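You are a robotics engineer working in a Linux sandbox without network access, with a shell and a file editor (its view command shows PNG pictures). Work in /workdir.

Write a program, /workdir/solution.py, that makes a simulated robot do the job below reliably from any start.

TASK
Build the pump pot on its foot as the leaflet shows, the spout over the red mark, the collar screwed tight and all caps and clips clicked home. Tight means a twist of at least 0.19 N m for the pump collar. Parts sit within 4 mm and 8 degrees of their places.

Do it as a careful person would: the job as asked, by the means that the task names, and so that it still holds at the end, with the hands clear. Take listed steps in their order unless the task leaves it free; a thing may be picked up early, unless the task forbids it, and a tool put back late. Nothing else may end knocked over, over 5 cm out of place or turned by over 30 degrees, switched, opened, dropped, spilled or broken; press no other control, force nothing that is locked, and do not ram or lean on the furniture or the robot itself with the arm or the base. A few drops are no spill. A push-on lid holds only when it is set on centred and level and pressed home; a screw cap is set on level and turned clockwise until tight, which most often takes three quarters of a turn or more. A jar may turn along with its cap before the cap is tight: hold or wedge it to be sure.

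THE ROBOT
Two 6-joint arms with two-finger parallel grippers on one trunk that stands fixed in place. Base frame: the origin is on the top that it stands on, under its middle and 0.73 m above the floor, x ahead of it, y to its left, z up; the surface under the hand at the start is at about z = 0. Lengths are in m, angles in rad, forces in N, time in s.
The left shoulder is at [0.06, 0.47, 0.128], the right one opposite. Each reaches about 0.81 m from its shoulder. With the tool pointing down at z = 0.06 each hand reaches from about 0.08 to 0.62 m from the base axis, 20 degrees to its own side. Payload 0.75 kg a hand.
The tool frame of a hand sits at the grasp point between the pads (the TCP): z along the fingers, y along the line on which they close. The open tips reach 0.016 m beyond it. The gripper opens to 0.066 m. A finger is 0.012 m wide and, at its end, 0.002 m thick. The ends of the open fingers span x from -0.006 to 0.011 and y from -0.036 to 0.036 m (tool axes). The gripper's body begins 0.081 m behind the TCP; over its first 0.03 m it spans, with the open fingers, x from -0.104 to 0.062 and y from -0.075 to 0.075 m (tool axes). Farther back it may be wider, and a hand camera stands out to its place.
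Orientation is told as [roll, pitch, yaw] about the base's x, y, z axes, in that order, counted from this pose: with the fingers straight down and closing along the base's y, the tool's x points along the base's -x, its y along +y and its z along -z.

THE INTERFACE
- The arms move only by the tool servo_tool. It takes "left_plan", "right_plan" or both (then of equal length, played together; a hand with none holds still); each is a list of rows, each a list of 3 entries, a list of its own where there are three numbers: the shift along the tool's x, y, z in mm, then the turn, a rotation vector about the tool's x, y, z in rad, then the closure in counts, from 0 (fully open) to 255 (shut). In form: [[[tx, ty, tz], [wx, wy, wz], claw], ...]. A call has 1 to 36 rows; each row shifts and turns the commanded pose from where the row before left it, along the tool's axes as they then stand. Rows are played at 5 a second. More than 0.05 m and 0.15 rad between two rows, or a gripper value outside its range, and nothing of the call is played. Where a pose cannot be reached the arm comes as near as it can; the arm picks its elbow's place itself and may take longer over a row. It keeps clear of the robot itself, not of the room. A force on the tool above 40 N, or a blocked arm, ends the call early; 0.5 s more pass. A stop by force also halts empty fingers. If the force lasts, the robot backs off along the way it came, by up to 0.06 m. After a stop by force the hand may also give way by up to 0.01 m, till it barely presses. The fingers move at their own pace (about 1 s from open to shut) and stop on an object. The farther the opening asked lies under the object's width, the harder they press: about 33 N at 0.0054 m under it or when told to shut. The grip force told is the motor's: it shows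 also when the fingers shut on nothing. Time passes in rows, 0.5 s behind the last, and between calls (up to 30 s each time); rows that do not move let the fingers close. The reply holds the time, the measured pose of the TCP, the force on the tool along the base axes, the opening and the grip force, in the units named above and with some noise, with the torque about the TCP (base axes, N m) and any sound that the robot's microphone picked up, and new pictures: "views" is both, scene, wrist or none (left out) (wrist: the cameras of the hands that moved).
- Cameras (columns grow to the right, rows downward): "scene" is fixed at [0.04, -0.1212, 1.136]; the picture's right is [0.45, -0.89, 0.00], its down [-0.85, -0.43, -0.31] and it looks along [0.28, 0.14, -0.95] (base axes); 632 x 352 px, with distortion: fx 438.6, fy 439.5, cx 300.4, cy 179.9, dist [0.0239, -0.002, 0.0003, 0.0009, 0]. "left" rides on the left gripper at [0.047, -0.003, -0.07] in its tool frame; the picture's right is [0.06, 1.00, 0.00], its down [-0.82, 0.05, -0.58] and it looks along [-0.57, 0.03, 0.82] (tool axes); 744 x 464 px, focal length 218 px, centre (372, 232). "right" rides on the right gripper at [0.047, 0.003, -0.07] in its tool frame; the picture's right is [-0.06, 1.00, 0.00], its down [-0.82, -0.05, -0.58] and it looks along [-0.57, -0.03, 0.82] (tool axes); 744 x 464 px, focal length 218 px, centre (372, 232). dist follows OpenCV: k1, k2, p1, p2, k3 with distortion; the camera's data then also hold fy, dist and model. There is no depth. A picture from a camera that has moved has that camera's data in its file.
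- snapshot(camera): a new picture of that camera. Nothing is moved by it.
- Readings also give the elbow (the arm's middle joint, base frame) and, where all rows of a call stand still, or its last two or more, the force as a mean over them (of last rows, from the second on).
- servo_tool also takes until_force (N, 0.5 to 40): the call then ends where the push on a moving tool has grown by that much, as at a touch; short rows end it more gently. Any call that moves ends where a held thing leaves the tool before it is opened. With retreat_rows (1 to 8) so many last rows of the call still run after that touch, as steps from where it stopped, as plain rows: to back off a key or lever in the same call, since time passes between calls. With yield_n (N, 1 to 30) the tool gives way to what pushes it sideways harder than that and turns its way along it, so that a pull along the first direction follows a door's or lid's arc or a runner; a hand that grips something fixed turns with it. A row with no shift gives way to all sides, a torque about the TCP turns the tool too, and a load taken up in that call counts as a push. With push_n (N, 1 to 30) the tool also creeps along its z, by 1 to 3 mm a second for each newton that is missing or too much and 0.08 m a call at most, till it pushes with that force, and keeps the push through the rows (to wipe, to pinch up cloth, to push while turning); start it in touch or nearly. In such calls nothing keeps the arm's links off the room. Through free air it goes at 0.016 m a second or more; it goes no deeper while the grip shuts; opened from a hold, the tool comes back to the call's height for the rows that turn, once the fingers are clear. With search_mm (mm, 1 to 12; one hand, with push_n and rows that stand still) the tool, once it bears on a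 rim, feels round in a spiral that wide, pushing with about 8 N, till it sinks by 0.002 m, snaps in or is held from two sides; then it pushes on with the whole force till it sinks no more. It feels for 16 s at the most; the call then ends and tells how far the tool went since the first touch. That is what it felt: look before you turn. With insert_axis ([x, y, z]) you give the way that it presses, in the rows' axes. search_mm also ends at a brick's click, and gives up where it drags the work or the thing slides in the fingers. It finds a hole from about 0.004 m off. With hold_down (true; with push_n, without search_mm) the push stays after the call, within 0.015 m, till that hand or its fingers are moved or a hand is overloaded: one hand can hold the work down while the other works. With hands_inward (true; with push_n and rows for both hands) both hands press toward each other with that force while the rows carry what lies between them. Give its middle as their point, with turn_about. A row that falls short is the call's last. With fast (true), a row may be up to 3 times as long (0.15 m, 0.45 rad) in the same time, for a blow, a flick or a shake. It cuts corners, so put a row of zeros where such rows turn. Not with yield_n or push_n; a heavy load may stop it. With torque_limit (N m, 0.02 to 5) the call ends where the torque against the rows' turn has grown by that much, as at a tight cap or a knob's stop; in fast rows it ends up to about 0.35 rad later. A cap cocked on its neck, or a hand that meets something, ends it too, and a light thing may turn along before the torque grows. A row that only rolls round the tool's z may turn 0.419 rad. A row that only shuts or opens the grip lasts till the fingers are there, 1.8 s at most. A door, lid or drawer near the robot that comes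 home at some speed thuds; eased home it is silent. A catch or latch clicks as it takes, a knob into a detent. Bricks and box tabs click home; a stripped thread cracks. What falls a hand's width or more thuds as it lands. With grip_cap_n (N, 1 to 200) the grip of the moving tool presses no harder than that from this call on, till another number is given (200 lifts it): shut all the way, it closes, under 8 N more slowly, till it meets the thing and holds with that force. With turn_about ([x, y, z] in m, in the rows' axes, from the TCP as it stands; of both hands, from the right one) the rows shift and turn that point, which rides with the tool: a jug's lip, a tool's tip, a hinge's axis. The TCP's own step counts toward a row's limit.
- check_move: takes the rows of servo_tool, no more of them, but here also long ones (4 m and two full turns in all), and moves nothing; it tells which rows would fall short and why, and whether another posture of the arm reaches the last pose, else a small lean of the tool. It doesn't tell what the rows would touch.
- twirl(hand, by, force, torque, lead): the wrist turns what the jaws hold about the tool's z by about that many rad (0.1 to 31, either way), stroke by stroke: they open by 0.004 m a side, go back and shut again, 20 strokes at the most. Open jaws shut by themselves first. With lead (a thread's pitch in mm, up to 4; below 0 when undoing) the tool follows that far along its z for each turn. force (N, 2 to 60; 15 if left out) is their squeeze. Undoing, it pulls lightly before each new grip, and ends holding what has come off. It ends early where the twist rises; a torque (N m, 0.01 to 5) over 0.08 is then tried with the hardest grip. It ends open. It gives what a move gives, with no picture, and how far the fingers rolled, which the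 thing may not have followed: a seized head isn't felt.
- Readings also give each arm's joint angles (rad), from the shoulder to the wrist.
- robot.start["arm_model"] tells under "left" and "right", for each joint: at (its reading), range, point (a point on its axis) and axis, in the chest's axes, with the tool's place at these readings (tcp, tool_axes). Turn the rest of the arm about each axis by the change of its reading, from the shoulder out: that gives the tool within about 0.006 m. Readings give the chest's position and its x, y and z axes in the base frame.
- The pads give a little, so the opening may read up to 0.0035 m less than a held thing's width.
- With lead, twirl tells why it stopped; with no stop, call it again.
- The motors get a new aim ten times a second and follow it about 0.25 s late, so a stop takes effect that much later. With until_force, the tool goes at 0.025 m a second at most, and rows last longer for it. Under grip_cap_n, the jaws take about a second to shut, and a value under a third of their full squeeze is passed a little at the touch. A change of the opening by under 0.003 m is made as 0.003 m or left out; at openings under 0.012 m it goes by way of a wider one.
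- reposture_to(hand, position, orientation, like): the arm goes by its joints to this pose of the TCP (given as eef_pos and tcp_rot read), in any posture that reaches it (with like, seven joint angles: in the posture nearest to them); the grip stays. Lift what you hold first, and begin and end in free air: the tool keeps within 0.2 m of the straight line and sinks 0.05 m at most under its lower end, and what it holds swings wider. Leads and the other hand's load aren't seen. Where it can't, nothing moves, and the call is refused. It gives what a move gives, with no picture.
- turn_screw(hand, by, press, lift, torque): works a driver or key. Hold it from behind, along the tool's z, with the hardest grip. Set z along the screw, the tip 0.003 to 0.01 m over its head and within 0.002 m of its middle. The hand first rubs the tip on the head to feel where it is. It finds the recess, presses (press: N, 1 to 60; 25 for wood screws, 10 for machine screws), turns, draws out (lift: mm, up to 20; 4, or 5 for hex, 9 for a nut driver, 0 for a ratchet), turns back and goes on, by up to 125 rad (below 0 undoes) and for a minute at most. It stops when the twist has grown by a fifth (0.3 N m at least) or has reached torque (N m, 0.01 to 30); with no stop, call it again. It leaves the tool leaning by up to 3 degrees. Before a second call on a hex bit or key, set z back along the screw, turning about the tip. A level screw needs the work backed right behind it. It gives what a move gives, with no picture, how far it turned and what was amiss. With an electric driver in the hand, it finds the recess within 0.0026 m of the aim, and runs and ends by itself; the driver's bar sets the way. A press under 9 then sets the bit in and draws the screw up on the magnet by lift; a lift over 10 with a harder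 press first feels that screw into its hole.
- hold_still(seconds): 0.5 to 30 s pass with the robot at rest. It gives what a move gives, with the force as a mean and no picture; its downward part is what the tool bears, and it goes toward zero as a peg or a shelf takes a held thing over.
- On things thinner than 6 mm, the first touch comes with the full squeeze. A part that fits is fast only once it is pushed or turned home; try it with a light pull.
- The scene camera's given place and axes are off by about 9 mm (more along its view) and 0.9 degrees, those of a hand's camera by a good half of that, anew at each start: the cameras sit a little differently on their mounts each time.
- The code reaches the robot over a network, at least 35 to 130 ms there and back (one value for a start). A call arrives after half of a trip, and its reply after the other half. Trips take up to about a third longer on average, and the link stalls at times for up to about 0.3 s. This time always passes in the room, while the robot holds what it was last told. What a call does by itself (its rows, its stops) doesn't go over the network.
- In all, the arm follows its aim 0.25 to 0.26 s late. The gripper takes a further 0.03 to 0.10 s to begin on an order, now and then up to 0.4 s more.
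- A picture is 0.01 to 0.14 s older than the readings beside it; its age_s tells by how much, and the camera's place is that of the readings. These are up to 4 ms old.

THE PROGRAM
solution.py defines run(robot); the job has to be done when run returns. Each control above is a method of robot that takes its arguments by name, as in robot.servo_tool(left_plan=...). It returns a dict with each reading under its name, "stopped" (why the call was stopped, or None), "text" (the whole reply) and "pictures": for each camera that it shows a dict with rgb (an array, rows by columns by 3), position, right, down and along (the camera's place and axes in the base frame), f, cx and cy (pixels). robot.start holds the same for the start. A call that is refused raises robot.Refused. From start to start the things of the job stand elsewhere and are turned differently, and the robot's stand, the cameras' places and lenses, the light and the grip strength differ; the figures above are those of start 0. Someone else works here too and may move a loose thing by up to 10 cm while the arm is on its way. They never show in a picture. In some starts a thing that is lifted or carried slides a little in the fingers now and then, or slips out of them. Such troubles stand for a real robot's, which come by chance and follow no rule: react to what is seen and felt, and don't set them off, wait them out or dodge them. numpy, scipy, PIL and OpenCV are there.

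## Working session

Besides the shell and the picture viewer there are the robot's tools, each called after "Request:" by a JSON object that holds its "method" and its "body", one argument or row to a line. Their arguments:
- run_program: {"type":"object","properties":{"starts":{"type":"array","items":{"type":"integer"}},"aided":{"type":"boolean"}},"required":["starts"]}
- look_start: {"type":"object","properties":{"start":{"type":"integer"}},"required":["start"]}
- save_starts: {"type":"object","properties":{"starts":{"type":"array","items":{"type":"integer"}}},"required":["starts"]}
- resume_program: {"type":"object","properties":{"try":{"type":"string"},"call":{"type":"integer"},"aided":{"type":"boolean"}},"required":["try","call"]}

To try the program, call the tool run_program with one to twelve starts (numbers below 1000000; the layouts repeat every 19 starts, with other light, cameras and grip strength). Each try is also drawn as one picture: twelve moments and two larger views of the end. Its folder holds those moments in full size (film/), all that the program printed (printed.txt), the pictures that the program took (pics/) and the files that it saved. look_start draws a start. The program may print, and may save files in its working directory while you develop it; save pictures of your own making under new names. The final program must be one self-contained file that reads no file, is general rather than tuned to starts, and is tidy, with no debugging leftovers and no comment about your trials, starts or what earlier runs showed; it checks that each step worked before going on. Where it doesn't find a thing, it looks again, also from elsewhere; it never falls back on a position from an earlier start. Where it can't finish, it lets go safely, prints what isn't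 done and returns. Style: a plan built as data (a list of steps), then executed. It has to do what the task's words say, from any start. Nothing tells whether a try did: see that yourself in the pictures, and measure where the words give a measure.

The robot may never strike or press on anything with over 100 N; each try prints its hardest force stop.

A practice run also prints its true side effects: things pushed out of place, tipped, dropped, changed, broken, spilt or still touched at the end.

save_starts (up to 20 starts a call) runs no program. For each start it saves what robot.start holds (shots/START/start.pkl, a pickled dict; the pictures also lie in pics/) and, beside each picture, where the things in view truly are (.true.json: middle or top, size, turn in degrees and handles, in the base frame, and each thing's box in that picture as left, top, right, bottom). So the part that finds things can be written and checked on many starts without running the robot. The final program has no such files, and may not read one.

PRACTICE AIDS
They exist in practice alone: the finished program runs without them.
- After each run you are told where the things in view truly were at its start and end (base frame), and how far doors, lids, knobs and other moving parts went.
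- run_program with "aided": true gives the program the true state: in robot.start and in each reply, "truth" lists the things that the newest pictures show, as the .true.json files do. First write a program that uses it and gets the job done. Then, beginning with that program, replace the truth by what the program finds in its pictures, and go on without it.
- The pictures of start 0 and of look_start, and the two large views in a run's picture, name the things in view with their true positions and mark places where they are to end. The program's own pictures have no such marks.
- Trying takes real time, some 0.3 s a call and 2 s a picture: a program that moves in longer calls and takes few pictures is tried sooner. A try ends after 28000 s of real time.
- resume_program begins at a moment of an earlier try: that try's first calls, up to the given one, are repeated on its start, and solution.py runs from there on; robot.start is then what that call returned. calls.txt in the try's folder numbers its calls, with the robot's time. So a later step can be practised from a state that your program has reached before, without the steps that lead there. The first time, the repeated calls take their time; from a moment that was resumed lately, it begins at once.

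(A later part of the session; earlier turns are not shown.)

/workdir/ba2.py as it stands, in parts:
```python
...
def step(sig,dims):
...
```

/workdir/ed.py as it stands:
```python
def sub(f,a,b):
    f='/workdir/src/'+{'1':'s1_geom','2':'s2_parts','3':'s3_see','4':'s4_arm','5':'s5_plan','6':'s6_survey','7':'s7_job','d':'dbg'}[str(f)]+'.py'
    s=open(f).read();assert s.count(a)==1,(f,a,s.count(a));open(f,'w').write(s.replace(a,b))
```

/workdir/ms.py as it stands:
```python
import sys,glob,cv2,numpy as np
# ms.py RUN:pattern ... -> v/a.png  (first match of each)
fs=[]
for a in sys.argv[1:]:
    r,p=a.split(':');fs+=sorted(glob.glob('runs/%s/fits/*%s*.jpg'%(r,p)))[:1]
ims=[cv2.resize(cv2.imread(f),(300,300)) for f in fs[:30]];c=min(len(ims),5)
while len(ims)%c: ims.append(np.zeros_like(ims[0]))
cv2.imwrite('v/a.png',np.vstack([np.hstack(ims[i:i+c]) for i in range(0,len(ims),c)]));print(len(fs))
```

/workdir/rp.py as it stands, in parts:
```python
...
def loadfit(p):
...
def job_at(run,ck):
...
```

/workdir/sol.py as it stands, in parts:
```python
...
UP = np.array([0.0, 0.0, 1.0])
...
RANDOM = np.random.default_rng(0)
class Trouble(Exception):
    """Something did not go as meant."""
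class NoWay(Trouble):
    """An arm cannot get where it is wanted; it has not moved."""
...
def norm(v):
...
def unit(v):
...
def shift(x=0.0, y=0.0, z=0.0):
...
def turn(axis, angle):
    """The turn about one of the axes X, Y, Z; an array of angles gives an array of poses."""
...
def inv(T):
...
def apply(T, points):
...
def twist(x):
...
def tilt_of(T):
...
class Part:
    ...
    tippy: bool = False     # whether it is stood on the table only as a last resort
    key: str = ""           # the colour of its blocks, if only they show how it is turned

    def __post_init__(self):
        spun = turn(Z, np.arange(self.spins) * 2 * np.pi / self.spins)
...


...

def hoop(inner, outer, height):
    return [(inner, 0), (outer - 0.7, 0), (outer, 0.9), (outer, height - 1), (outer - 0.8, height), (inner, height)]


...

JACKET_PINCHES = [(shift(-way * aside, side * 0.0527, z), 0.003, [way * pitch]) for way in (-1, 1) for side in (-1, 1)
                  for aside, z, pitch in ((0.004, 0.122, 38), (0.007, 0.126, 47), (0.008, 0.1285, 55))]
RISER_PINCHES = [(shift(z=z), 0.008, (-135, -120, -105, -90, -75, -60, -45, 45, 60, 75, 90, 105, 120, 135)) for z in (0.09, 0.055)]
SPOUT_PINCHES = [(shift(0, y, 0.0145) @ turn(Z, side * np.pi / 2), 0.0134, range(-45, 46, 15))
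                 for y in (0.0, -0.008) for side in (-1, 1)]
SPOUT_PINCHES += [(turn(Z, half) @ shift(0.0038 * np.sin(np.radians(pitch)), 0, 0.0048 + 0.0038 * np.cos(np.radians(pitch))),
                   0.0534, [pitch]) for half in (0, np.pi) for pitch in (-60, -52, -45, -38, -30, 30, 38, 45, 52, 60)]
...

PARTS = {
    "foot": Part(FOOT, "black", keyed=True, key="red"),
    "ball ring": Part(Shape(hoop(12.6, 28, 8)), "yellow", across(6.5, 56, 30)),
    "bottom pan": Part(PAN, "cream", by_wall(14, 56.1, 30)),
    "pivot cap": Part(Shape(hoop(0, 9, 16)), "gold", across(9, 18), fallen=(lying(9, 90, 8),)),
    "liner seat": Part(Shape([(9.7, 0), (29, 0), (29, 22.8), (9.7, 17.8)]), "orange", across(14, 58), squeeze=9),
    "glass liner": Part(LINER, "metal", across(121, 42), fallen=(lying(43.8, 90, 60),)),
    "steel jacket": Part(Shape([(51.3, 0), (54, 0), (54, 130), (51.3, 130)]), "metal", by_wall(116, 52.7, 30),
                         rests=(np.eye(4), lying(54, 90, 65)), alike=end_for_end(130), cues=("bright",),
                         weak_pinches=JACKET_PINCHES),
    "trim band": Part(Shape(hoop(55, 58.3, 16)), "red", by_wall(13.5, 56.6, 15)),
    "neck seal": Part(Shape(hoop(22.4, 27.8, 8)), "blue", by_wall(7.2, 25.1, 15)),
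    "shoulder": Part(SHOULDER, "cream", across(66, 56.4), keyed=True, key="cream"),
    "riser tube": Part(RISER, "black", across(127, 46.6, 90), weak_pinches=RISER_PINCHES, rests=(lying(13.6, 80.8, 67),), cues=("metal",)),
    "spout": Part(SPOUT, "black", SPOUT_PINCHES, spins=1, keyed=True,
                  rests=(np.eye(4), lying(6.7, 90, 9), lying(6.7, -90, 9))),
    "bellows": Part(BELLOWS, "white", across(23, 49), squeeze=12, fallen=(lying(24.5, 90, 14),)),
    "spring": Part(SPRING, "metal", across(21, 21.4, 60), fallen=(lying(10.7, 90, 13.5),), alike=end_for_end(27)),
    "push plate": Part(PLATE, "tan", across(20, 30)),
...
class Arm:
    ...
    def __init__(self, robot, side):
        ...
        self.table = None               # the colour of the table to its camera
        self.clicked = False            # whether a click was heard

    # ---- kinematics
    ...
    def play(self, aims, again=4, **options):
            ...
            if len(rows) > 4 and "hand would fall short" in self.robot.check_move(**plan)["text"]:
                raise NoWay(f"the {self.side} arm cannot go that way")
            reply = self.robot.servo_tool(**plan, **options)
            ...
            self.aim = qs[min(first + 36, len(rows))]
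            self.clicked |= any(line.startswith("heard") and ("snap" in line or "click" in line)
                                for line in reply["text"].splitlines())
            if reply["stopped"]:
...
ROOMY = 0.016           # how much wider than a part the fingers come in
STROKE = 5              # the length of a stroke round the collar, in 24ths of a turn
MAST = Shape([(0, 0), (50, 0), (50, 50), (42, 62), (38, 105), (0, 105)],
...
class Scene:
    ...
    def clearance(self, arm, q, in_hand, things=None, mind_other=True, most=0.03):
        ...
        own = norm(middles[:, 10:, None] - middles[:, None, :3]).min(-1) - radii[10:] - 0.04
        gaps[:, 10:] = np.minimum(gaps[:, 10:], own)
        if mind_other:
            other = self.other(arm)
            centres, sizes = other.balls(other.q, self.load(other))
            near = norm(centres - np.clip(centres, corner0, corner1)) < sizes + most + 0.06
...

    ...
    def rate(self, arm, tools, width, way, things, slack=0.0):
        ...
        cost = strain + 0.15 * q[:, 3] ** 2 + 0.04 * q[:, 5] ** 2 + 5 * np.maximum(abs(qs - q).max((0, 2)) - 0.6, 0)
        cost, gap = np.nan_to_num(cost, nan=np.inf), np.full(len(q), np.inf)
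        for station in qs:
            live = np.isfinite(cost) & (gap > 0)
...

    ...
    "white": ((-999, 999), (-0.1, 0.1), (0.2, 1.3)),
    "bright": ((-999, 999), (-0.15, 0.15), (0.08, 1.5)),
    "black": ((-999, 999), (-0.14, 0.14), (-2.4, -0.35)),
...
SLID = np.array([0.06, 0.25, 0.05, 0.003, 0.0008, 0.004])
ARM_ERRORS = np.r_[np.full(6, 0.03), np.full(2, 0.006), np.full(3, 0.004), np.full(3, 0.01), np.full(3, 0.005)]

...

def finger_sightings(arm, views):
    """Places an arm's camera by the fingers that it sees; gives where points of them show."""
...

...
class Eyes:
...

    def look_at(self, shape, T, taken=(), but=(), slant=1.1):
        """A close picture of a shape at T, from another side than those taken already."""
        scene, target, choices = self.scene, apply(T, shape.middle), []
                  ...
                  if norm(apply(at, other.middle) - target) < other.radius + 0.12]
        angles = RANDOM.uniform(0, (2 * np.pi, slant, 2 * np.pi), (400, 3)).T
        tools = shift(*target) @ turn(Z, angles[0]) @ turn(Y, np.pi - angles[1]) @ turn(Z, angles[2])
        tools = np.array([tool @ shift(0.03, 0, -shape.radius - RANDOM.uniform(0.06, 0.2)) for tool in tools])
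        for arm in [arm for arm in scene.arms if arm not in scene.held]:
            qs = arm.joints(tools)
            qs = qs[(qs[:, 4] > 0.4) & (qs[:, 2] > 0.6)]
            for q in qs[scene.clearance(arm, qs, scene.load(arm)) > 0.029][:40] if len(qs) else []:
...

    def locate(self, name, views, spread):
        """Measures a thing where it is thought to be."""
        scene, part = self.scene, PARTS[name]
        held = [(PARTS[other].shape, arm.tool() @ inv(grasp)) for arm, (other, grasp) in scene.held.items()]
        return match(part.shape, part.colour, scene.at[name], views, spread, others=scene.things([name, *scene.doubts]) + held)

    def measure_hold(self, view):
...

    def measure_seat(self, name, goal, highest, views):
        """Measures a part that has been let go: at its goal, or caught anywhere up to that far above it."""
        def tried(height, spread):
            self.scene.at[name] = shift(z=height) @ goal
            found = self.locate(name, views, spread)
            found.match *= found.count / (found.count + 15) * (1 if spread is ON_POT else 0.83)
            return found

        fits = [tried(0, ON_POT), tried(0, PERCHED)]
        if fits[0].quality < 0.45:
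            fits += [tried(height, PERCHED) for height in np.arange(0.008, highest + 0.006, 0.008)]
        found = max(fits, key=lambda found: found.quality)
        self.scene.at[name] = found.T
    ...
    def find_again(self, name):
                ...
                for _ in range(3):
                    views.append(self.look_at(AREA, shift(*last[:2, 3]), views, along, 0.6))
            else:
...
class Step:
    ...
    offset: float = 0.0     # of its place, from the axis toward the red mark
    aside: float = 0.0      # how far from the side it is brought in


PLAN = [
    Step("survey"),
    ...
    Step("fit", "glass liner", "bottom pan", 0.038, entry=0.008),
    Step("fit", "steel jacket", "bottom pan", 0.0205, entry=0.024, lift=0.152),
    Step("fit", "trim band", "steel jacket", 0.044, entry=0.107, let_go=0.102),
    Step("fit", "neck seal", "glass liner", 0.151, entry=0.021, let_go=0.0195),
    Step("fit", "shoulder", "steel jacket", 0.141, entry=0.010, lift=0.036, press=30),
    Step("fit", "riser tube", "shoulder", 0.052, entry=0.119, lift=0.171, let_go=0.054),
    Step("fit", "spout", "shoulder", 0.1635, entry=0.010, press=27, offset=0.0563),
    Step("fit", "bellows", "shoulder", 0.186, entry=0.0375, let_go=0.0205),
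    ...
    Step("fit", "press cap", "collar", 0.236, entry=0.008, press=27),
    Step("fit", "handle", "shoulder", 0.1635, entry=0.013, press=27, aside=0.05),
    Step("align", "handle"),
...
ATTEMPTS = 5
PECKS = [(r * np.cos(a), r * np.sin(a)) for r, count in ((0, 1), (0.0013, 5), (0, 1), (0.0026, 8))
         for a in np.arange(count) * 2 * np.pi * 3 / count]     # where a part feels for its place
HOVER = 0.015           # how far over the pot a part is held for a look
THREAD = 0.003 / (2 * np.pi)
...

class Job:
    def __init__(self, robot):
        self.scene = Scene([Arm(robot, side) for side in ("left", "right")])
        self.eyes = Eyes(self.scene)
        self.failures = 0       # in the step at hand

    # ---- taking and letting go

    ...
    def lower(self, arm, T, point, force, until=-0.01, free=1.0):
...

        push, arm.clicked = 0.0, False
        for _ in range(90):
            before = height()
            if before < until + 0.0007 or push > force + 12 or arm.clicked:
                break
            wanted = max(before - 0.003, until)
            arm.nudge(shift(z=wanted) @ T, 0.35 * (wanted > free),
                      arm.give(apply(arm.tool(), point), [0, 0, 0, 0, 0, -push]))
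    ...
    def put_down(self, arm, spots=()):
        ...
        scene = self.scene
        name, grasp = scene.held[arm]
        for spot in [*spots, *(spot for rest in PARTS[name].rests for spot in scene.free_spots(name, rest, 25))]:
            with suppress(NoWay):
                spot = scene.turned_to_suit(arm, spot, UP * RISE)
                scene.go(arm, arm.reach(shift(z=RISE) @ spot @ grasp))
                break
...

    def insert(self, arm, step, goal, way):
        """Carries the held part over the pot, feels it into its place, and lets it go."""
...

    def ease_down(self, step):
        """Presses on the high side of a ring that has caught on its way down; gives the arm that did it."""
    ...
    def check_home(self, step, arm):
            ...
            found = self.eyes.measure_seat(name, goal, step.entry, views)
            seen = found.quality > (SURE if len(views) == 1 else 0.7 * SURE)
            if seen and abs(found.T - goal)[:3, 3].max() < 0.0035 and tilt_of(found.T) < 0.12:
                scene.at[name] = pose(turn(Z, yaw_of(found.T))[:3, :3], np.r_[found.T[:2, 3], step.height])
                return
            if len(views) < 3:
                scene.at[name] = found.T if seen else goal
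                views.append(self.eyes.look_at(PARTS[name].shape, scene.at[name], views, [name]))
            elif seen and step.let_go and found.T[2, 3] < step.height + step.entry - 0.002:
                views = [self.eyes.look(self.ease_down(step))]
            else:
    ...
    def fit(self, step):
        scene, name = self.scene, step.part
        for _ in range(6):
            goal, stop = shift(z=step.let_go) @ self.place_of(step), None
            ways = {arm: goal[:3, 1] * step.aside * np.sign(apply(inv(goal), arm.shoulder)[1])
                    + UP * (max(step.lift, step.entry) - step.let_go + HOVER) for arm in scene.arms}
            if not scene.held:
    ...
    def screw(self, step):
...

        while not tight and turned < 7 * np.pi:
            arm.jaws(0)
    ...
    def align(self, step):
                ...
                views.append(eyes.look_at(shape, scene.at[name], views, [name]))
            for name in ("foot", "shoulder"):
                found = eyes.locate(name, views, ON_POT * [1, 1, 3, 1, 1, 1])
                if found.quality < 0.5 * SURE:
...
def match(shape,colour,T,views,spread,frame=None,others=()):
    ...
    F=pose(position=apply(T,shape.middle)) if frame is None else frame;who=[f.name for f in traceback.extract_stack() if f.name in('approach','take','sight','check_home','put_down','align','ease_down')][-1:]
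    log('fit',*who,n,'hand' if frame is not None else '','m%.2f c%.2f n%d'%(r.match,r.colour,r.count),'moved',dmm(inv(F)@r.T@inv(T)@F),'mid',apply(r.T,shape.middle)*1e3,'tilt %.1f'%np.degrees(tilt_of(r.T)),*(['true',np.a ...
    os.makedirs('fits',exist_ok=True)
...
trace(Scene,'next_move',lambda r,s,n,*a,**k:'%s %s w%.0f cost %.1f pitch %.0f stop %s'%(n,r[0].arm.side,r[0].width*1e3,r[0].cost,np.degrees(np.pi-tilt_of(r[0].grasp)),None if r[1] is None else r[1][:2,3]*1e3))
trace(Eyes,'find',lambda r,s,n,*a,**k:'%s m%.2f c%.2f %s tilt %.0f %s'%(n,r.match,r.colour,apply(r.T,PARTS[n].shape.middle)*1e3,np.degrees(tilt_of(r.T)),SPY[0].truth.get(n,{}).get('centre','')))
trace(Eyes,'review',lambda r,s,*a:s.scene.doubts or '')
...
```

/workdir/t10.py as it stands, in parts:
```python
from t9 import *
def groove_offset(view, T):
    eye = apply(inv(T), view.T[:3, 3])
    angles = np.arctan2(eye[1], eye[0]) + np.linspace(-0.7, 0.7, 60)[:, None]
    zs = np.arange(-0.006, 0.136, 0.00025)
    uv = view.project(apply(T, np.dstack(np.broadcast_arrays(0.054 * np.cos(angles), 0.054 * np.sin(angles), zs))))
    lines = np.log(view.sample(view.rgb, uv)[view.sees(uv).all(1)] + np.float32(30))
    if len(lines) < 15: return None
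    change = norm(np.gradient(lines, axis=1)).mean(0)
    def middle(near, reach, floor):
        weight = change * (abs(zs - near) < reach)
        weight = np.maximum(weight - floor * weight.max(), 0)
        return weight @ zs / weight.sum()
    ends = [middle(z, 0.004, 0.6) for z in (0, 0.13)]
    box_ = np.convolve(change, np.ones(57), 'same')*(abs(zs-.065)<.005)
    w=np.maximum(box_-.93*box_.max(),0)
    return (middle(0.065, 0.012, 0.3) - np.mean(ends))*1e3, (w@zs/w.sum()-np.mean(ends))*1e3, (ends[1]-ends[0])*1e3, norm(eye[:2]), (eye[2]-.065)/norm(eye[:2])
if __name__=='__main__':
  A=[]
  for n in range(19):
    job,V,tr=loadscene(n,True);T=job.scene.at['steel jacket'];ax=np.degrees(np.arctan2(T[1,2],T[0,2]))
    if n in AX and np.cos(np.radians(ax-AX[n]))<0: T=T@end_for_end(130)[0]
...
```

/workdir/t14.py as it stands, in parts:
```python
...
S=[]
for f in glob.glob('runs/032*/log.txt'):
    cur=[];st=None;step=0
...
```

```bash
cd /workdir && cat > t15.py <<'E'
import pickle,glob,numpy as np,collections
np.set_printoptions(precision=2,suppress=True,linewidth=200)
D=sum((pickle.load(open(p,'rb')) for p in sorted(glob.glob('runs/034*/gain.pkl'))),[])
G=collections.defaultdict(list)
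for v,R in D: G[v].append(R)
for v in sorted(G):
    A=np.array(G[v]);E=A[...,:2]*1e3;dz=np.diff(A[...,2],axis=1)*1e3
    print(v,'rms by step',np.sqrt((E**2).mean((0,2))),'all %.2f'%np.sqrt((E[:,1:]**2).mean()),'dz %.2f %.2f'%(dz.mean(),dz.std()),'zerr %.2f'%((A[...,2]-A[...,3]).std()*1e3))
A=np.array([R for v,R in D]);wq,q0,q,aim,way,sag=(A[...,4+6*k:10+6*k]*1e3 for k in range(6))
print('joint err rms',np.sqrt(((q-wq)**2).mean((0,1))),'step',abs(wq-q0).mean((0,1)))
for k in (0,5,60,110):
    print(D[k][0]);print('aim-q');print((aim-q)[k].T);print('dq');print((q-q0)[k].T)
E
python t15.py
```

```text
(0.35, 0.0015, 0) rms by step [0.76 0.46 0.53 0.49 0.39 0.5  0.53 0.53] all 0.49 dz -1.85 1.34 zerr 1.50
(0.35, 0.0015, 1) rms by step [0.46 0.56 0.44 0.41 0.4  0.58 0.55 0.55] all 0.50 dz -1.75 1.35 zerr 1.47
(0.35, 0.003, 0) rms by step [0.66 0.56 0.66 0.51 0.52 0.46 0.5  0.47] all 0.53 dz -2.68 1.17 zerr 1.20
(0.35, 0.003, 1) rms by step [0.76 0.41 0.64 0.7  0.58 0.56 0.53 0.49] all 0.56 dz -2.75 1.61 zerr 1.59
(0.65, 0.0015, 0) rms by step [0.76 0.67 0.51 0.8  0.61 0.67 0.66 0.62] all 0.65 dz -1.95 1.69 zerr 1.68
(0.65, 0.0015, 1) rms by step [0.62 0.42 0.77 0.61 0.5  0.66 0.67 0.61] all 0.61 dz -1.47 1.25 zerr 1.31
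(0.65, 0.003, 0) rms by step [0.59 0.53 0.42 0.59 0.54 0.51 0.38 0.65] all 0.52 dz -2.90 1.38 zerr 1.37
(0.65, 0.003, 1) rms by step [0.78 0.57 0.58 0.66 0.57 0.68 0.58 0.53] all 0.60 dz -2.43 1.40 zerr 1.37
(0.95, 0.0015, 0) rms by step [0.48 0.52 0.48 0.68 0.62 0.64 0.86 0.8 ] all 0.67 dz -2.00 1.77 zerr 1.77
(0.95, 0.0015, 1) rms by step [0.63 0.6  0.53 0.73 0.72 0.71 0.85 0.84] all 0.72 dz -1.58 1.64 zerr 1.74
(0.95, 0.003, 0) rms by step [0.5  0.5  0.57 0.56 0.63 0.72 0.72 0.62] all 0.62 dz -2.85 1.54 zerr 1.53
(0.95, 0.003, 1) rms by step [0.71 0.68 0.6  0.7  0.78 0.57 0.61 0.6 ] all 0.65 dz -2.88 1.91 zerr 1.87
joint err rms [1.22 3.19 5.33 2.77 4.62 3.06] step [ 0.95  3.01 10.08  2.15  8.56  2.71]
(0.35, 0.0015, 0)
aim-q
[[ -2.99  -3.05  -3.14  -3.11  -4.28  -3.92  -4.07  -3.83]
 [-30.85 -24.76 -26.18 -27.65 -27.77 -28.14 -31.31 -29.17]
 [  4.33  -9.55  -2.29  -0.65  -1.17   0.64   9.6    3.12]
 [  4.2    5.9    4.42   4.25   5.92   4.73   4.43   3.73]
 [ -8.2    5.54   0.07  -0.45  -0.97  -2.59  -8.66  -1.57]
 [  3.38  -3.27  -4.17  -5.34  -6.17  -5.96  -5.14  -2.63]]
dq
[[  0.86  -0.23  -0.11  -0.21   1.08  -0.83  -0.04  -0.41]
 [ -4.92 -13.17  -1.75  -0.7   -2.25  -1.59   1.69  -4.37]
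 [ 25.5   39.22  11.86   9.92  11.95   8.43  -0.73  15.73]
 [ -2.1   -1.97   1.72  -0.2   -2.08   1.4   -0.02   0.33]
 [-17.79 -34.97  -9.09  -8.94  -8.6   -7.01  -0.93 -14.92]
 [ 10.1   12.19   3.45   2.28   1.92   0.93   0.22  -1.22]]
(0.65, 0.003, 1)
aim-q
[[ -5.63  -4.52  -4.04  -3.8   -4.02  -3.94  -3.55  -2.7 ]
 [-22.77 -20.81 -20.78 -21.28 -21.12 -21.83 -23.57 -20.95]
 [ -8.4   -7.32  -9.7   -5.42  -1.77  -7.76  -0.86 -12.38]
 [  6.01   4.05   4.63   5.88   6.83   8.38   8.47   6.89]
 [  6.4    7.68   4.54   2.23   0.54   4.52  -0.33   8.11]
 [ -1.73  -3.79  -4.28  -4.15  -4.5   -6.61  -3.64  -3.06]]
dq
[[ -0.24  -1.6    0.07   0.26   0.56  -0.11  -0.35  -0.57]
 [-14.8   -0.95  -1.37  -1.05  -0.33   0.98  -0.84  -3.35]
 [ 34.57   3.86   9.1    2.34  -0.47   7.67   4.74  19.25]
 [ -0.77   2.94  -1.57  -1.34  -0.13  -0.62   0.96   2.01]
 [-44.44   7.83 -11.99   0.4    0.92  -2.83  -6.56 -13.38]
 [  8.09   2.32   0.18   0.7    0.32   1.47  -1.28   1.77]]
(0.35, 0.003, 0)
aim-q
[[ -8.39  -8.    -7.56  -7.12  -6.38  -5.89  -5.39  -5.49]
 [-44.21 -41.95 -38.72 -36.67 -34.31 -32.83  -0.31   1.16]
 [ 28.23  19.73  15.98  14.11   8.1   15.7   17.01  13.17]
 [ 11.14  10.93  12.81  12.42  12.06  12.74  12.58  14.22]
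 [-16.35 -10.96 -10.59  -6.29  -4.27  -6.68  -6.13  -3.14]
 [  1.85  -0.36  -1.31   0.1    1.12   0.42   1.52   1.13]]
dq
[[ -1.55  -0.11  -0.11  -0.09  -0.34   0.02   0.01   0.6 ]
 [ -2.66  -8.89  -9.14  -4.96  -3.6   -2.91   1.05  -0.43]
 [ 16.27  31.2   27.91  18.35  16.98   6.49  -1.05   5.48]
 [ -1.93  -0.34  -2.66   0.43   0.2   -1.22   0.41  -1.56]
 [-10.65 -23.19 -19.5  -18.46 -10.58  -9.44  -0.17  -3.36]
 [ -0.35   6.21   4.45   0.87   1.11   3.7   -0.99   1.  ]]
(0.95, 0.003, 0)
aim-q
[[ -2.4   -3.36  -4.62  -5.87  -2.18   1.5   -0.18  -3.7 ]
 [-25.38 -22.2  -22.04 -22.76 -23.89 -21.94 -19.2  -18.71]
 [  9.6    4.22   4.3    4.26   5.96   3.47   0.07   9.32]
 [  6.14   7.74   8.92  11.1    2.4   -0.86   2.62  10.96]
 [ -4.64  -2.71  -3.13   0.    -2.82   2.08   0.97  -8.92]
 [  2.03   0.84   1.49  -3.28  -0.76   3.19   1.92  -2.84]]
dq
[[ -0.17   0.43   0.31   0.01  -4.95  -0.23   5.34   2.11]
 [ -5.55  -7.77  -1.14  -2.44  -3.11  -6.43  -3.55  -0.36]
 [ 18.51  22.95  11.8   15.27  14.8   20.35  14.33   0.83]
 [  0.07  -0.54   0.41  -0.96  10.83  -4.35  -7.52  -2.25]
 [-12.95 -15.05 -10.73 -15.37  -7.17 -20.31  -4.95  -1.8 ]
 [  0.45   3.06  -1.12   5.89 -10.43   6.61   2.01   4.07]]
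```

```bash
cd /workdir && cp -r src src_bak2
cat > e1.py <<'E'
from ed import sub
# ---- parts
sub(2,'''    key: str = ""           # the colour of its blocks, if only they show how it is turned
''','''    key: str = ""           # the colour of its blocks, if only they show how it is turned
    grooved: bool = False   # whether only its grooves tell which end is its top
''')
sub(2,'''JACKET_PINCHES = [(shift(-way * aside, side * 0.0527, z), 0.003, [way * pitch]) for way in (-1, 1) for side in (-1, 1)
                  for aside, z, pitch in ((0.004, 0.122, 38), (0.007, 0.126, 47), (0.008, 0.1285, 55))]
''','''JACKET_PINCHES = [(shift(-way * aside, side * 0.0527, z), 0.003, [way * pitch]) for way in (-1, 1) for side in (-1, 1)
                  for aside, z, pitch in ((0.004, 0.122, 38), (0.007, 0.126, 47), (0.008, 0.1285, 55))]
JACKET_PINCHES += [(end_for_end(130)[0] @ at, *rest) for at, *rest in JACKET_PINCHES + by_wall(116, 52.7, 30)]
''')
sub(2,'''rests=(np.eye(4), lying(54, 90, 65)), alike=end_for_end(130), cues=("bright",),''','''rests=(np.eye(4), lying(54, 90, 65)), grooved=True, cues=("bright",),''')
sub(2,'''SPOUT_PINCHES = [(shift(0, y, 0.0145) @ turn(Z, side * np.pi / 2), 0.0134, range(-45, 46, 15))
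                 for y in (0.0, -0.008) for side in (-1, 1)]
SPOUT_PINCHES += [(turn(Z, half)''','''SPOUT_PINCHES = [(turn(Z, half)''')
sub(2,'''    "spout": Part(SPOUT, "black", SPOUT_PINCHES, spins=1, keyed=True,
''','''    "spout": Part(SPOUT, "black", spout_sides(10, 15.5), weak_pinches=SPOUT_PINCHES, spins=1, keyed=True,
''')
sub(2,'''
PARTS = {''','''SPOUT_PINCHES += spout_sides(-4, 12)

PARTS = {''')
sub(2,'''def hoop(inner''','''def spout_sides(y, z):
    return [(shift(0, y / 1000, z / 1000) @ turn(Z, side * np.pi / 2), 0.0134, range(-45, 46, 15)) for side in (-1, 1)]


def hoop(inner''')
sub(2,'across(9, 18), fallen','across(9, 18, 90), fallen')
sub(2,'across(121, 42), fallen','across(121, 42, 90), fallen')
sub(2,'across(23, 49), squeeze','across(23, 49, 90), squeeze')
sub(2,'across(21, 21.4, 60)','across(21, 21.4, 90)')
sub(2,'by_wall(7.2, 25.1, 15)','by_wall(7.5, 25.1, 15)')
# ---- arm
sub(4,'''        self.clicked = False            # whether a click was heard
''','''        self.clicks = 0                 # how many were heard while it moved
        self.barred = []                # postures that the robot would not take it to
''')
sub(4,'''                raise NoWay(f"the {self.side} arm cannot go that way")''','''                self.barred.append(qs[-1])
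                raise NoWay(f"the {self.side} arm cannot go that way")''')
sub(4,'''            self.clicked |= any(line.startswith("heard") and ("snap" in line or "click" in line)
                                for line in reply["text"].splitlines())''','''            self.clicks += sum(line.count("snap") + line.count("click")
                               for line in reply["text"].splitlines() if line.startswith("heard"))''')
# ---- planning
sub(5,'''        gaps[:, 10:] = np.minimum(gaps[:, 10:], own)
''','''        gaps[:, 10:] = np.minimum(gaps[:, 10:], own)
        palm = (arm.tool(q) @ (-0.013, 0, -0.074, 1))[:, :3] - arm.shoulder * [1, 1, 0.48]
        gaps[:, 0] = np.minimum(np.hypot(norm(palm[:, :2]), np.maximum(palm[:, 2], 0)) - PALM_ROOM, most)
''')
sub(5,'''STROKE = 5 ''','''PALM_ROOM = 0.19        # how far the robot keeps a hand from the foot of its own arm
STROKE = 5 ''')
sub(5,'''        cost, gap = np.nan_to_num(cost, nan=np.inf), np.full(len(q), np.inf)
''','''        cost += sum(5 * (norm(q - barred) < 0.4) for barred in arm.barred)
        cost, gap = np.nan_to_num(cost, nan=np.inf), np.full(len(q), np.inf)
''')
# ---- eyes
sub(6,'''    "bright": ((''','''    "grey": ((-999, 999), (-0.12, 0.12), (-1.2, 1.3)),
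    "bright": ((''')
sub(6,'''def finger_sightings(''','''def groove_offset(view, T):
    """How far the grooves of a jacket at T lie above its middle, by a picture from the side; a list of one, or none."""
    eye, length = apply(inv(T), view.T[:3, 3]), PARTS["steel jacket"].shape.high[2]
    angles = np.arctan2(eye[1], eye[0]) + np.linspace(-0.7, 0.7, 60)[:, None]
    zs = np.arange(-0.006, length + 0.006, 0.00025)
    uv = view.project(apply(T, np.dstack(np.broadcast_arrays(0.054 * np.cos(angles), 0.054 * np.sin(angles), zs))))
    lines = np.log(view.sample(view.rgb, uv)[view.sees(uv).all(1)] + np.float32(30))
    if len(lines) < 15 or abs(eye[2] - length / 2) > 0.7 * norm(eye[:2]):
        return []
    change = norm(np.gradient(lines, axis=1)).mean(0)

    def peak(values, near, floor):
        values = values * (abs(zs - near) < 0.0045)
        return np.average(zs, weights=np.maximum(values - floor * values.max(), 1e-12))

    grooves = peak(np.convolve(change, np.ones(57), "same"), length / 2, 0.93)
    return [grooves - (peak(change, 0, 0.6) + peak(change, length, 0.6)) / 2]


def finger_sightings(''')
sub(6,'''    def look_at(self, shape, T, taken=(), but=(), slant=1.1):
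        """A close picture of a shape at T, from another side than those taken already."""''','''    def look_at(self, shape, T, taken=(), but=(), slants=(0, 1.1), square_to=UP * 0):
        """A close picture of a shape at T, from another side than those taken already.

        The slants are the least and the most angle from straight above; it may be asked to look square to an axis.
        """''')
sub(6,'''        angles = RANDOM.uniform(0, (2 * np.pi, slant, 2 * np.pi), (400, 3)).T
        tools = shift(*target) @ turn(Z, angles[0]) @ turn(Y, np.pi - angles[1]) @ turn(Z, angles[2])
        tools = np.array([tool @ shift(0.03, 0, -shape.radius - RANDOM.uniform(0.06, 0.2)) for tool in tools])
        for arm in [arm for arm in scene.arms if arm not in scene.held]:
            qs = arm.joints(tools)
''','''        heading, slant, roll = RANDOM.uniform((0, slants[0], 0), (2 * np.pi, slants[1], 2 * np.pi), (3000, 3)).T
        tools = shift(*target) @ turn(Z, heading) @ turn(Y, np.pi - slant) @ turn(Z, roll)
        tools = np.array([tool @ shift(0.03, 0, -shape.radius - RANDOM.uniform(0.06, 0.2)) for tool in tools])
        for arm in [arm for arm in scene.arms if arm not in scene.held]:
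            qs = arm.joints(tools[abs(unit((tools @ arm.lens())[:, :3, 3] - target) @ square_to) < 0.3][:600])
''')
sub(6,'''    def locate(self, name, views, spread):
        """Measures a thing where it is thought to be."""''','''    def locate(self, name, views, spread, colour=None):
        """Measures a thing where it is thought to be."""''')
sub(6,'''        return match(part.shape, part.colour, scene.at[name], views, spread, others=scene.things([name, *scene.doubts]) + held)
''','''        return match(part.shape, colour or part.colour, scene.at[name], views, spread,
                     others=scene.things([name, *scene.doubts]) + held)

    def tell_ends(self, name):
        """Finds out which end of the jacket is its top: the one that its grooves lie nearer to."""
        scene, shape, views, offsets = self.scene, PARTS[name].shape, [], []
        while len(views) < 6 and (len(offsets) < 2 or abs(np.sum(offsets)) < 0.0014):
            views.append(self.look_at(shape, scene.at[name], views, [name], (0, 1.5), scene.at[name][:3, 2]))
            found = self.locate(name, views[-1:], ON_TABLE)
            if found.quality < 0.7 * SURE and not offsets:
                scene.doubts.add(name)
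                raise Trouble(f"the {name} is not where it was")
            offsets += np.clip(groove_offset(views[-1].without(views[-1].own), found.T), -0.0012, 0.0012).tolist()
        log('grooves', np.array(offsets) * 1e3)  # DEV
        if np.sum(offsets) < 0:
            scene.at[name] = scene.at[name] @ end_for_end(shape.high[2] * 1000)[0]
''')
sub(6,'''    def measure_seat(self, name, goal, highest, views):
        """Measures a part that has been let go: at its goal, or caught anywhere up to that far above it."""
        def tried(height, spread):
            self.scene.at[name] = shift(z=height) @ goal
            found = self.locate(name, views, spread)
            found.match *= found.count / (found.count + 15) * (1 if spread is ON_POT else 0.83)
            return found

        fits = [tried(0, ON_POT), tried(0, PERCHED)]
        if fits[0].quality < 0.45:
            fits += [tried(height, PERCHED) for height in np.arange(0.008, highest + 0.006, 0.008)]
''','''    def measure_swing(self, arm, on):
        """Has the other hand measure the held part against the pot, from the side that its own camera does not show."""
        scene, watcher = self.scene, self.scene.other(arm)
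        name, grasp = scene.held[arm]
        part, T = PARTS[name], arm.tool() @ inv(grasp)
        views = [self.look(watcher)] if abs(watcher.q - watcher.home)[:3].max() > 0.1 else []
        for attempt in range(2):
            if attempt or not views:
                views.append(self.look_at(PARTS[on].shape, scene.at[on], views, [on], (0.8, 1.5), T[:3, 0]))
            view, pot = views[-1], self.locate(on, views[-1:], ON_POT)
            view.T = shift(*(scene.at[on] - pot.T)[:3, 3]) @ view.T
            found = match(part.shape, part.colour, T, [view], SWUNG, arm.tool() @ shift(*PAD), scene.things())
            if min(pot.quality, found.quality) > SURE and found.count > 60:
                scene.held[arm] = name, inv(found.T) @ arm.tool()
                return

    def measure_seat(self, name, goal, highest, views):
        """Measures a part that has been let go: at its goal, or caught anywhere up to that far above it."""
        part = PARTS[name]

        def tried(T, spread=PERCHED):
            self.scene.at[name] = T
            found = self.locate(name, views, spread, "grey" if part.colour == "white" else None)    # in the shade
            found.match *= found.count / (found.count + 15) * (1 if spread is ON_POT else 0.83)
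            return found

        fits = [tried(goal, ON_POT), tried(goal)]
        if fits[0].match < 0.68:
            lean = turn(X, min(0.013 / part.shape.high[0], 0.45))
            fits += [tried(shift(z=height) @ goal) for height in np.arange(0.008, highest + 0.006, 0.008)]
            fits += [tried(shift(z=highest - 0.01) @ goal @ spun @ lean) for spun in turn(Z, np.arange(8) * np.pi / 4)]
''')
sub(6,'''ARM_ERRORS = ''','''SWUNG = np.array([0.003, 0.04, 0.003, 0.0012, 0.0003, 0.0012])
ARM_ERRORS = ''')
sub(6,'views, along, 0.6))','views, along, (0, 0.6)))')
# ---- job
sub(7,'''    aside: float = 0.0      # how far from the side it is brought in
''','''    aside: float = 0.0      # how far from the side it is brought in
    hook: float = 0.0       # how far it is hooked over on its far side before its near side follows
    play: tuple = (0.001, 0.001)        # how far it may be off along its x and y and still go in
''')
sub(7,'0.0205, entry=0.024, lift=0.152)','0.020, entry=0.024, lift=0.152, press=26)')
sub(7,'entry=0.021, let_go=0.0195)','entry=0.025, let_go=0.0195, hook=0.001)')
sub(7,'0.141, entry=0.010, lift=0.036, press=30)','0.141, entry=0.0125, lift=0.036, press=32)')
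sub(7,'entry=0.010, press=27, offset=0.0563)','entry=0.0095, press=25, offset=0.0563, play=(0.001, 0.003))')
sub(7,'entry=0.013, press=27, aside=0.05)','entry=0.0135, press=30, aside=0.05, play=(0.0006, 0.0016))')
sub(7,'''PECKS = [(r * np.cos(a), r * np.sin(a)) for r, count in ((0, 1), (0.0013, 5), (0, 1), (0.0026, 8))
         for a in np.arange(count) * 2 * np.pi * 3 / count]     # where a part feels for its place
''','''PECKS = 16              # how often a part feels for its place in one attempt
''')
sub(7,'''class Job:
''','''class Guesses:
    """Where a place that is felt for may lie, as offsets from where it is seen, and how likely each is."""

    def __init__(self, play):
        self.offsets, self.play = (np.array(list(np.ndindex(21, 21))) - 10) * 0.0004, np.array(play)
        self.odds = (1 + (norm(self.offsets) / 0.0015) ** 2) ** -3

    def chances(self, offsets):
        return np.exp(-0.5 * norm((offsets[..., None, :] - self.offsets) / self.play) ** 2)

    def best(self):
        return self.offsets[(self.chances(self.offsets) @ self.odds).argmax()]

    def missed(self, offset):
        self.odds *= 1 - 0.7 * self.chances(offset)


class Job:
''')
sub(7,'''        self.failures = 0       # in the step at hand
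''','''        self.failures = 0       # in the step at hand
        self.owed = 0  # DEV
''')
sub(7,'''        push, arm.clicked = 0.0, False
        for _ in range(90):
            before = height()
            if before < until + 0.0007 or push > force + 12 or arm.clicked:
                break
            wanted = max(before - 0.003, until)
''','''        push, clicks, wanted = 0.0, arm.clicks, height()
        for _ in range(100):
            before = height()
            if before < until + 0.0007 or push > force + 12 or arm.clicks > clicks:
                break
            stride = 0.0015 if abs(before - free) < 0.004 else 0.003
            wanted = max(min(wanted, before) - stride, before - 0.003, until)
''')
sub(7,'''        name, grasp = scene.held[arm]
        for spot in [*spots, *(spot for rest in PARTS[name].rests for spot in scene.free_spots(name, rest, 25))]:
''','''        name, grasp = scene.held[arm]
        hanging = turn(Y, np.pi) @ inv(grasp)       # the last resort: as it hangs under the hand
        hanging[2, 3] += max(-apply(hanging, PARTS[name].shape.points)[:, 2].min(), 0.02)
        for spot in [*spots, *(spot for rest in (*PARTS[name].rests, hanging) for spot in scene.free_spots(name, rest, 25))]:
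''')
a=open('src/s7_job.py').read();i=a.index('    def insert(self');j=a.index('    def ease_down(')
a=a[:i]+'''    def peck(self, arm, step, goal):
        """Feels for the held part's place at the goal, and presses it home there; tells whether it is in."""
        held, entry, clicks = self.scene.held, step.entry - step.let_go, arm.clicks
        pad = apply(goal @ held[arm][1], PAD)
        outward = unit((pad - goal[:3, 3]) * [1, 1, 0]) * step.hook
        goal = shift(*pad - outward) @ twist(np.r_[np.cross(outward, UP) * 80, 0, 0, 0]) @ shift(*-pad) @ goal
        arm.glide(shift(z=entry + 0.008) @ goal @ held[arm][1], 0.25)
        if step.aside:
            self.eyes.measure_swing(arm, step.on)
        arm.settle(shift(z=entry + 0.005) @ goal @ held[arm][1], inv(held[arm][1])[:3, 3], 0.6 * min(step.play), 4)
        if step.hook:
            self.lower_part(arm, goal, 4, 0.002, entry)
            goal = shift(*2.2 * outward) @ goal
            arm.nudge(shift(z=0.0015) @ goal @ held[arm][1], 0)
        left = self.lower_part(arm, goal, 4, 0.0 if step.let_go else -0.01, entry)
        if left > max(entry - 0.005, 0.003):
            return False
        if step.press:
            for _ in range(2):
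                if arm.clicks <= clicks + self.owed:
                    left = self.lower_part(arm, goal, step.press)
            if step.part == "steel jacket" and arm.clicks == clicks and left < 0.003:
                self.owed = 1
                return True
            if arm.clicks > clicks:
                self.owed = 0
            return arm.clicks > clicks
        if left > 0.004 and not step.let_go:
            self.lower_part(arm, goal, 11, 0.001)
        return True

    def insert(self, arm, step, goal, way):
        """Carries the held part over the pot, feels it into its place, and lets it go."""
        scene, entry, top = self.scene, step.entry - step.let_go, way[2]

        def tool(height, x=0.0, y=0.0):
            return shift(x, y, height) @ goal @ scene.held[arm][1]

        if norm((arm.tool() - tool(0))[:2, 3]) > 0.02:
            scene.go(arm, arm.reach(tool(top, *way[:2])))
            goal = self.sight(arm, step, goal)
            for height in [top] * (step.aside > 0 or step.lift > step.entry):
                arm.glide(tool(height), 0.3)
                arm.settle(tool(height), inv(scene.held[arm][1])[:3, 3], 0.001, 3)
        guesses, doubtful = Guesses(step.play), step.aside or step.lift or self.failures
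        for count in range(PECKS):
            if doubtful:
                arm.glide(tool(entry + HOVER), 0.3)
                goal = scene.turned_to_suit(arm, self.sight(arm, step, goal), way * UP)
            if self.peck(arm, step, goal @ shift(*guesses.best())):
                scene.park(scene.other(arm))
                return self.let_go(arm)
            stop = (inv(goal) @ arm.tool() @ inv(scene.held[arm][1]))[:3, 3]
            guesses.missed(stop[:2])
            doubtful = count % 3 == 0 or abs(stop[2] - entry) > 0.004
        scene.park(scene.other(arm))
        arm.glide(tool(top), 0.3)
        scene.doubts.add("foot")
        raise Trouble(f"the {step.part} does not go into its place")

'''+a[j:]
open('src/s7_job.py','w').write(a)
sub(7,'''            seen = found.quality > (SURE if len(views) == 1 else 0.7 * SURE)
''','''            seen = found.quality > (SURE if len(views) == 1 else 0.7 * SURE) and len(views) > (found.match < 0.6)
''')
sub(7,'''            elif seen and step.let_go and found.T[2, 3] < step.height + step.entry - 0.002:
''','''            elif seen and step.let_go and high_side < step.height + step.entry - 0.005:
''')
sub(7,'''            if len(views) < 3:
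                scene.at[name] = found.T if seen else goal
''','''            high_side = found.T[2, 3] + PARTS[name].shape.high[0] * np.sin(tilt_of(found.T))
            if len(views) < 3:
                scene.at[name] = found.T if seen else goal
''')
sub(7,'''        scene, name = self.scene, step.part
        for _ in range(6):
''','''        scene, name = self.scene, step.part
        if PARTS[name].grooved and name in scene.at:
            self.eyes.tell_ends(name)
        for _ in range(6):
''')
sub(7,'turned < 7 * np.pi','turned < 10 * np.pi')
sub(7,'''            for name in ("foot", "shoulder"):
                found = eyes.locate''','''            for name in ("foot", "shoulder", step.part):
                found = eyes.locate''')
E
python e1.py && cat src/s[0-9]*.py src/dbg.py > sol.py && python -c "import sol"; cat sv.py | head -40
```

```text
from sol import *
import glob
class R0:
    def __init__(s,n): s.start=pickle.load(open('shots/%d/start.pkl'%n,'rb'))
def load(n,skip=2):
    S=pickle.load(open(glob.glob('runs/02[78]_start%d/survey.pkl'%n)[0],'rb'));job=Job(R0(n));V=[]
    for d in S['V'][skip:]:
        arm=job.scene.arms[d['side']=='right'];o=job.scene.other(arm);arm.q=d['q'];arm.width=d['width'];o.q=o.home if arm.side=='right' or True else o.q
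        balls=[np.column_stack(one.balls(one.q, hand_balls(one.width))) for one in (arm, o)]
        V.append(View(dict(rgb=d['rgb'],f=d['f'],cx=d['centre'][0]+.5,cy=d['centre'][1]+.5),arm,np.vstack([balls[0][:4],balls[1]])))
    for a in job.scene.arms: a.q=a.home.copy();a.aim=a.q.copy()
    return job,V,S['truth']
def sheet(ims,c,f='v/a.png'):
    ims=list(ims)
    while len(ims)%c: ims.append(np.zeros_like(ims[0]))
    cv2.imwrite(f,np.vstack([np.hstack(ims[i:i+c]) for i in range(0,len(ims),c)]))
def loadscene(n,views=False):
    job,V,tr=load(n);at,er,tb=pickle.load(open('v/scene%d.pkl'%n,'rb'));sc=job.scene;sc.at=at;sc.room=[(ROOM,at['shelf']),(LEAFLET,at['shelf'])]
    for a,e,t in zip(sc.arms,er,tb): a.errors=e;a.table=t
    if views:
        for v in V: v.orient()
    return job,V,tr
```

```bash
cd /workdir && cat > e2.py <<'E'
from ed import sub
sub(7,'left > max(entry - 0.005, 0.003)','left > max(entry - 0.004, 0.003)')
sub(6,'raise Trouble("no camera gets a view of that place")','raise NoWay("no camera gets a view of that place")')
sub(7,'''        if step.aside:
            self.eyes.measure_swing(arm, step.on)
''','''        if step.aside:
            with suppress(NoWay):
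                self.eyes.measure_swing(arm, step.on)
''')
E
python e2.py && cat src/s[0-9]*.py src/dbg.py > sol.py && cat > t16.py <<'E'
from rp import *
import re,sys
# replay of check_home with the saved views
for run in sorted(glob.glob('runs/03[12]_start*')):
    L=open(run+'/log.txt').read().split('\n');calls={}
    for l in L:
        m=re.match(r'\[(\d+) \d+\] fit check_home (\w+(?: [a-ln-z]\w+)?)',l)
        if m and m.group(2) in sys.argv[1:]: calls.setdefault(int(m.group(1)),m.group(2))
    for c,name in calls.items():
        p=sorted(glob.glob(run+'/fits/%04d_*%s.pkl'%(c,name.replace(' ',''))))[0];n,T,V,sp,fr,oth,R,t=loadfit(p)
        k=[i for i,s in enumerate(PLAN) if s.part==name][0]
        try: job=job_at(run[5:],k-1)
        except Exception as e: continue
        sc=job.scene;sc.at={m:a for m,a in pickle.load(open(p,'rb'))[5] if m in PARTS};sc.doubts=set();sc.held={}
        F=job.eyes.measure_seat(name,T,PLAN[k].entry,V)
        print(run[5:],c,name,len(V),'m%.2f c%.2f'%(F.match,F.colour),(F.T-T)[:3,3]*1e3,'tilt %.0f'%np.degrees(tilt_of(F.T)),'| true z %.0f tilt %d'%(t['centre'][2]*1e3,t['tilt']) if t else '',flush=True)
E
OMP_NUM_THREADS=1 python t16.py "neck seal" > v/o1.txt 2>&1 & OMP_NUM_THREADS=1 python t16.py bellows "trim band" > v/o2.txt 2>&1; wait; cat v/o1.txt v/o2.txt
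```

```text
031_start3 630 neck seal 1 m0.65 c0.93 [-0.5  0.3 12.8] tilt 15 | true z 166 tilt 15
031_start3 633 neck seal 2 m0.64 c0.93 [-0.1 -0.2 11.8] tilt 15 | true z 166 tilt 15
031_start3 636 neck seal 3 m0.63 c0.95 [-0.3 -0.1 12.2] tilt 15 | true z 166 tilt 15
031_start3 661 neck seal 1 m0.81 c0.90 [0.4 0.9 0.3] tilt 0 | true z 154 tilt 0
032_start0 438 neck seal 1 m0.74 c0.85 [1.3 0.1 1. ] tilt 0 | true z 154 tilt 0
032_start1 570 neck seal 1 m0.77 c0.88 [0.3 0.7 0.9] tilt 0 | true z 154 tilt 0
032_start11 449 neck seal 1 m0.59 c0.94 [-2.6 -1.1 15.7] tilt 29 | true z 169 tilt 34
032_start12 423 neck seal 1 m0.62 c0.87 [-1.2  1.1  0.9] tilt 1 | true z 154 tilt 0
032_start13 471 neck seal 1 m0.74 c0.79 [-0.4 -0.   1.2] tilt 1 | true z 154 tilt 0
032_start14 422 neck seal 1 m0.73 c0.82 [ 0.4 -0.3 -0.2] tilt 0 | true z 154 tilt 0
032_start2 691 neck seal 1 m0.75 c0.86 [-0.2  0.1  0.4] tilt 1 | true z 154 tilt 0
032_start4 430 neck seal 1 m0.75 c0.86 [0.8 0.4 1. ] tilt 1 | true z 154 tilt 0
032_start6 510 neck seal 1 m0.50 c0.94 [-1.4  0.9 16.6] tilt 18 | true z 169 tilt 18
032_start6 513 neck seal 2 m0.50 c0.90 [-0.9  0.4 15.5] tilt 18 | true z 169 tilt 18
032_start6 516 neck seal 3 m0.48 c0.93 [-0.3 -0.4 14. ] tilt 18 | true z 169 tilt 18
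032_start6 552 neck seal 1 m0.49 c0.95 [-4.   2.6 18.5] tilt 35 | true z 169 tilt 36
032_start8 401 neck seal 1 m0.74 c0.89 [-0.1 -0.2  0.2] tilt 0 | true z 154 tilt 0
031_start0 401 trim band 1 m0.71 c0.74 [-1.3  1.1 -0.4] tilt 0 | true z 52 tilt 0
031_start10 370 trim band 1 m0.65 c0.82 [-0.7 -0.7  0.2] tilt 0 | true z 52 tilt 0
031_start12 350 trim band 1 m0.61 c0.83 [-0.9 -0.1 -1. ] tilt 0 | true z 52 tilt 0
031_start13 438 trim band 1 m0.52 c0.88 [ 0.8  0.2 -0.2] tilt 1 | true z 52 tilt 0
031_start2 352 trim band 1 m0.77 c0.88 [ 1.   1.2 -0.3] tilt 0 | true z 52 tilt 0
031_start3 354 trim band 1 m0.76 c0.89 [-0.6 -0.  -0.4] tilt 0 | true z 52 tilt 0
031_start5 358 trim band 1 m0.78 c0.89 [-0.7  1.3 -0.4] tilt 0 | true z 52 tilt 0
031_start8 384 trim band 1 m0.72 c0.87 [2.1 1.3 0.6] tilt 1 | true z 52 tilt 0
032_start0 404 trim band 1 m0.71 c0.82 [-0.3  0.7 -0.2] tilt 0 | true z 52 tilt 0
032_start0 715 bellows 1 m0.72 c0.91 [1.2 0.9 0. ] tilt 1 | true z 200 tilt 0
032_start1 526 trim band 1 m0.62 c0.55 [0.3 0.1 0. ] tilt 1 | true z 52 tilt 0
032_start10 387 trim band 1 m0.65 c0.79 [-1.9 -0.3  0.3] tilt 0 | true z 52 tilt 0
032_start11 416 trim band 1 m0.64 c0.88 [1.4 0.  0.6] tilt 1 | true z 52 tilt 0
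032_start11 799 bellows 1 m0.75 c0.92 [ 0.7  0.7 -0.3] tilt 1 | true z 200 tilt 0
032_start12 380 trim band 1 m0.58 c0.81 [ 1.1  0.5 -0.6] tilt 1 | true z 52 tilt 0
032_start12 722 bellows 1 m0.74 c0.92 [-1.1  1.6 -0.8] tilt 1 | true z 200 tilt 0
032_start12 725 bellows 2 m0.67 c0.95 [-1.3  0.4  0.4] tilt 0 | true z 200 tilt 0
032_start13 431 trim band 1 m0.53 c0.88 [-0.6 -0.9 -0.5] tilt 0 | true z 52 tilt 0
032_start14 389 trim band 1 m0.72 c0.89 [-0.7 -0.5 -0.1] tilt 1 | true z 52 tilt 0
032_start14 712 bellows 1 m0.77 c0.94 [-0.3  0.7  0.6] tilt 0 | true z 200 tilt 0
032_start14 715 bellows 2 m0.67 c0.95 [ 0.1  1.2 -0.3] tilt 1 | true z 200 tilt 0
032_start14 718 bellows 3 m0.70 c0.97 [ 0.1  0.9 -0.4] tilt 0 | true z 200 tilt 0
032_start2 435 trim band 1 m0.60 c0.90 [ 0.6 -0.4 97.9] tilt 15 | true z 148 tilt 14
032_start2 438 trim band 2 m0.56 c0.91 [ 0.4 -1.  97. ] tilt 14 | true z 148 tilt 14
032_start2 443 trim band 3 m0.53 c0.94 [ 0.2 -1.4 96.2] tilt 14 | true z 148 tilt 14
032_start2 475 trim band 1 m0.60 c0.96 [-0.7 -1.3 97.8] tilt 15 | true z 148 tilt 14
032_start2 478 trim band 2 m0.55 c0.93 [-0.4 -1.3 97. ] tilt 15 | true z 148 tilt 14
032_start2 481 trim band 3 m0.57 c0.94 [-0.2 -1.3 96.7] tilt 14 | true z 148 tilt 14
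032_start2 514 trim band 1 m0.72 c0.33 [-1.5 -1.8 -0.3] tilt 0 | true z 148 tilt 14
032_start2 517 trim band 2 m0.52 c0.95 [ 0.3 -1.1 96.6] tilt 14 | true z 148 tilt 14
032_start2 520 trim band 3 m0.55 c0.92 [ 0.2 -1.2 96.6] tilt 14 | true z 148 tilt 14
032_start2 549 trim band 1 m0.62 c0.95 [-0.3 -1.1 98.1] tilt 15 | true z 148 tilt 14
032_start2 552 trim band 2 m0.58 c0.96 [ 0.2 -1.2 97.1] tilt 14 | true z 148 tilt 14
032_start2 555 trim band 3 m0.54 c0.95 [ 0.2 -1.3 96.9] tilt 14 | true z 148 tilt 14
032_start2 615 trim band 1 m0.74 c0.90 [-0.  -0.6  0.2] tilt 1 | true z 52 tilt 0
032_start4 390 trim band 1 m0.67 c0.88 [1.1 0.4 0.1] tilt 0 | true z 52 tilt 0
032_start4 820 bellows 1 m0.71 c0.89 [-0.1  2.   0.3] tilt 1 | true z 200 tilt 0
032_start4 825 bellows 2 m0.73 c0.94 [-0.3  1.6  0.7] tilt 1 | true z 200 tilt 0
032_start4 828 bellows 3 m0.74 c0.96 [-0.2  1.8  0.7] tilt 0 | true z 200 tilt 0
032_start6 471 trim band 1 m0.63 c0.84 [ 0.4 -0.7 -0.5] tilt 1 | true z 52 tilt 0
032_start8 367 trim band 1 m0.71 c0.88 [1.9 0.9 0.3] tilt 0 | true z 52 tilt 0
032_start8 732 bellows 1 m0.73 c0.90 [ 0.2  0.4 -0.1] tilt 1 | true z 200 tilt 0
```

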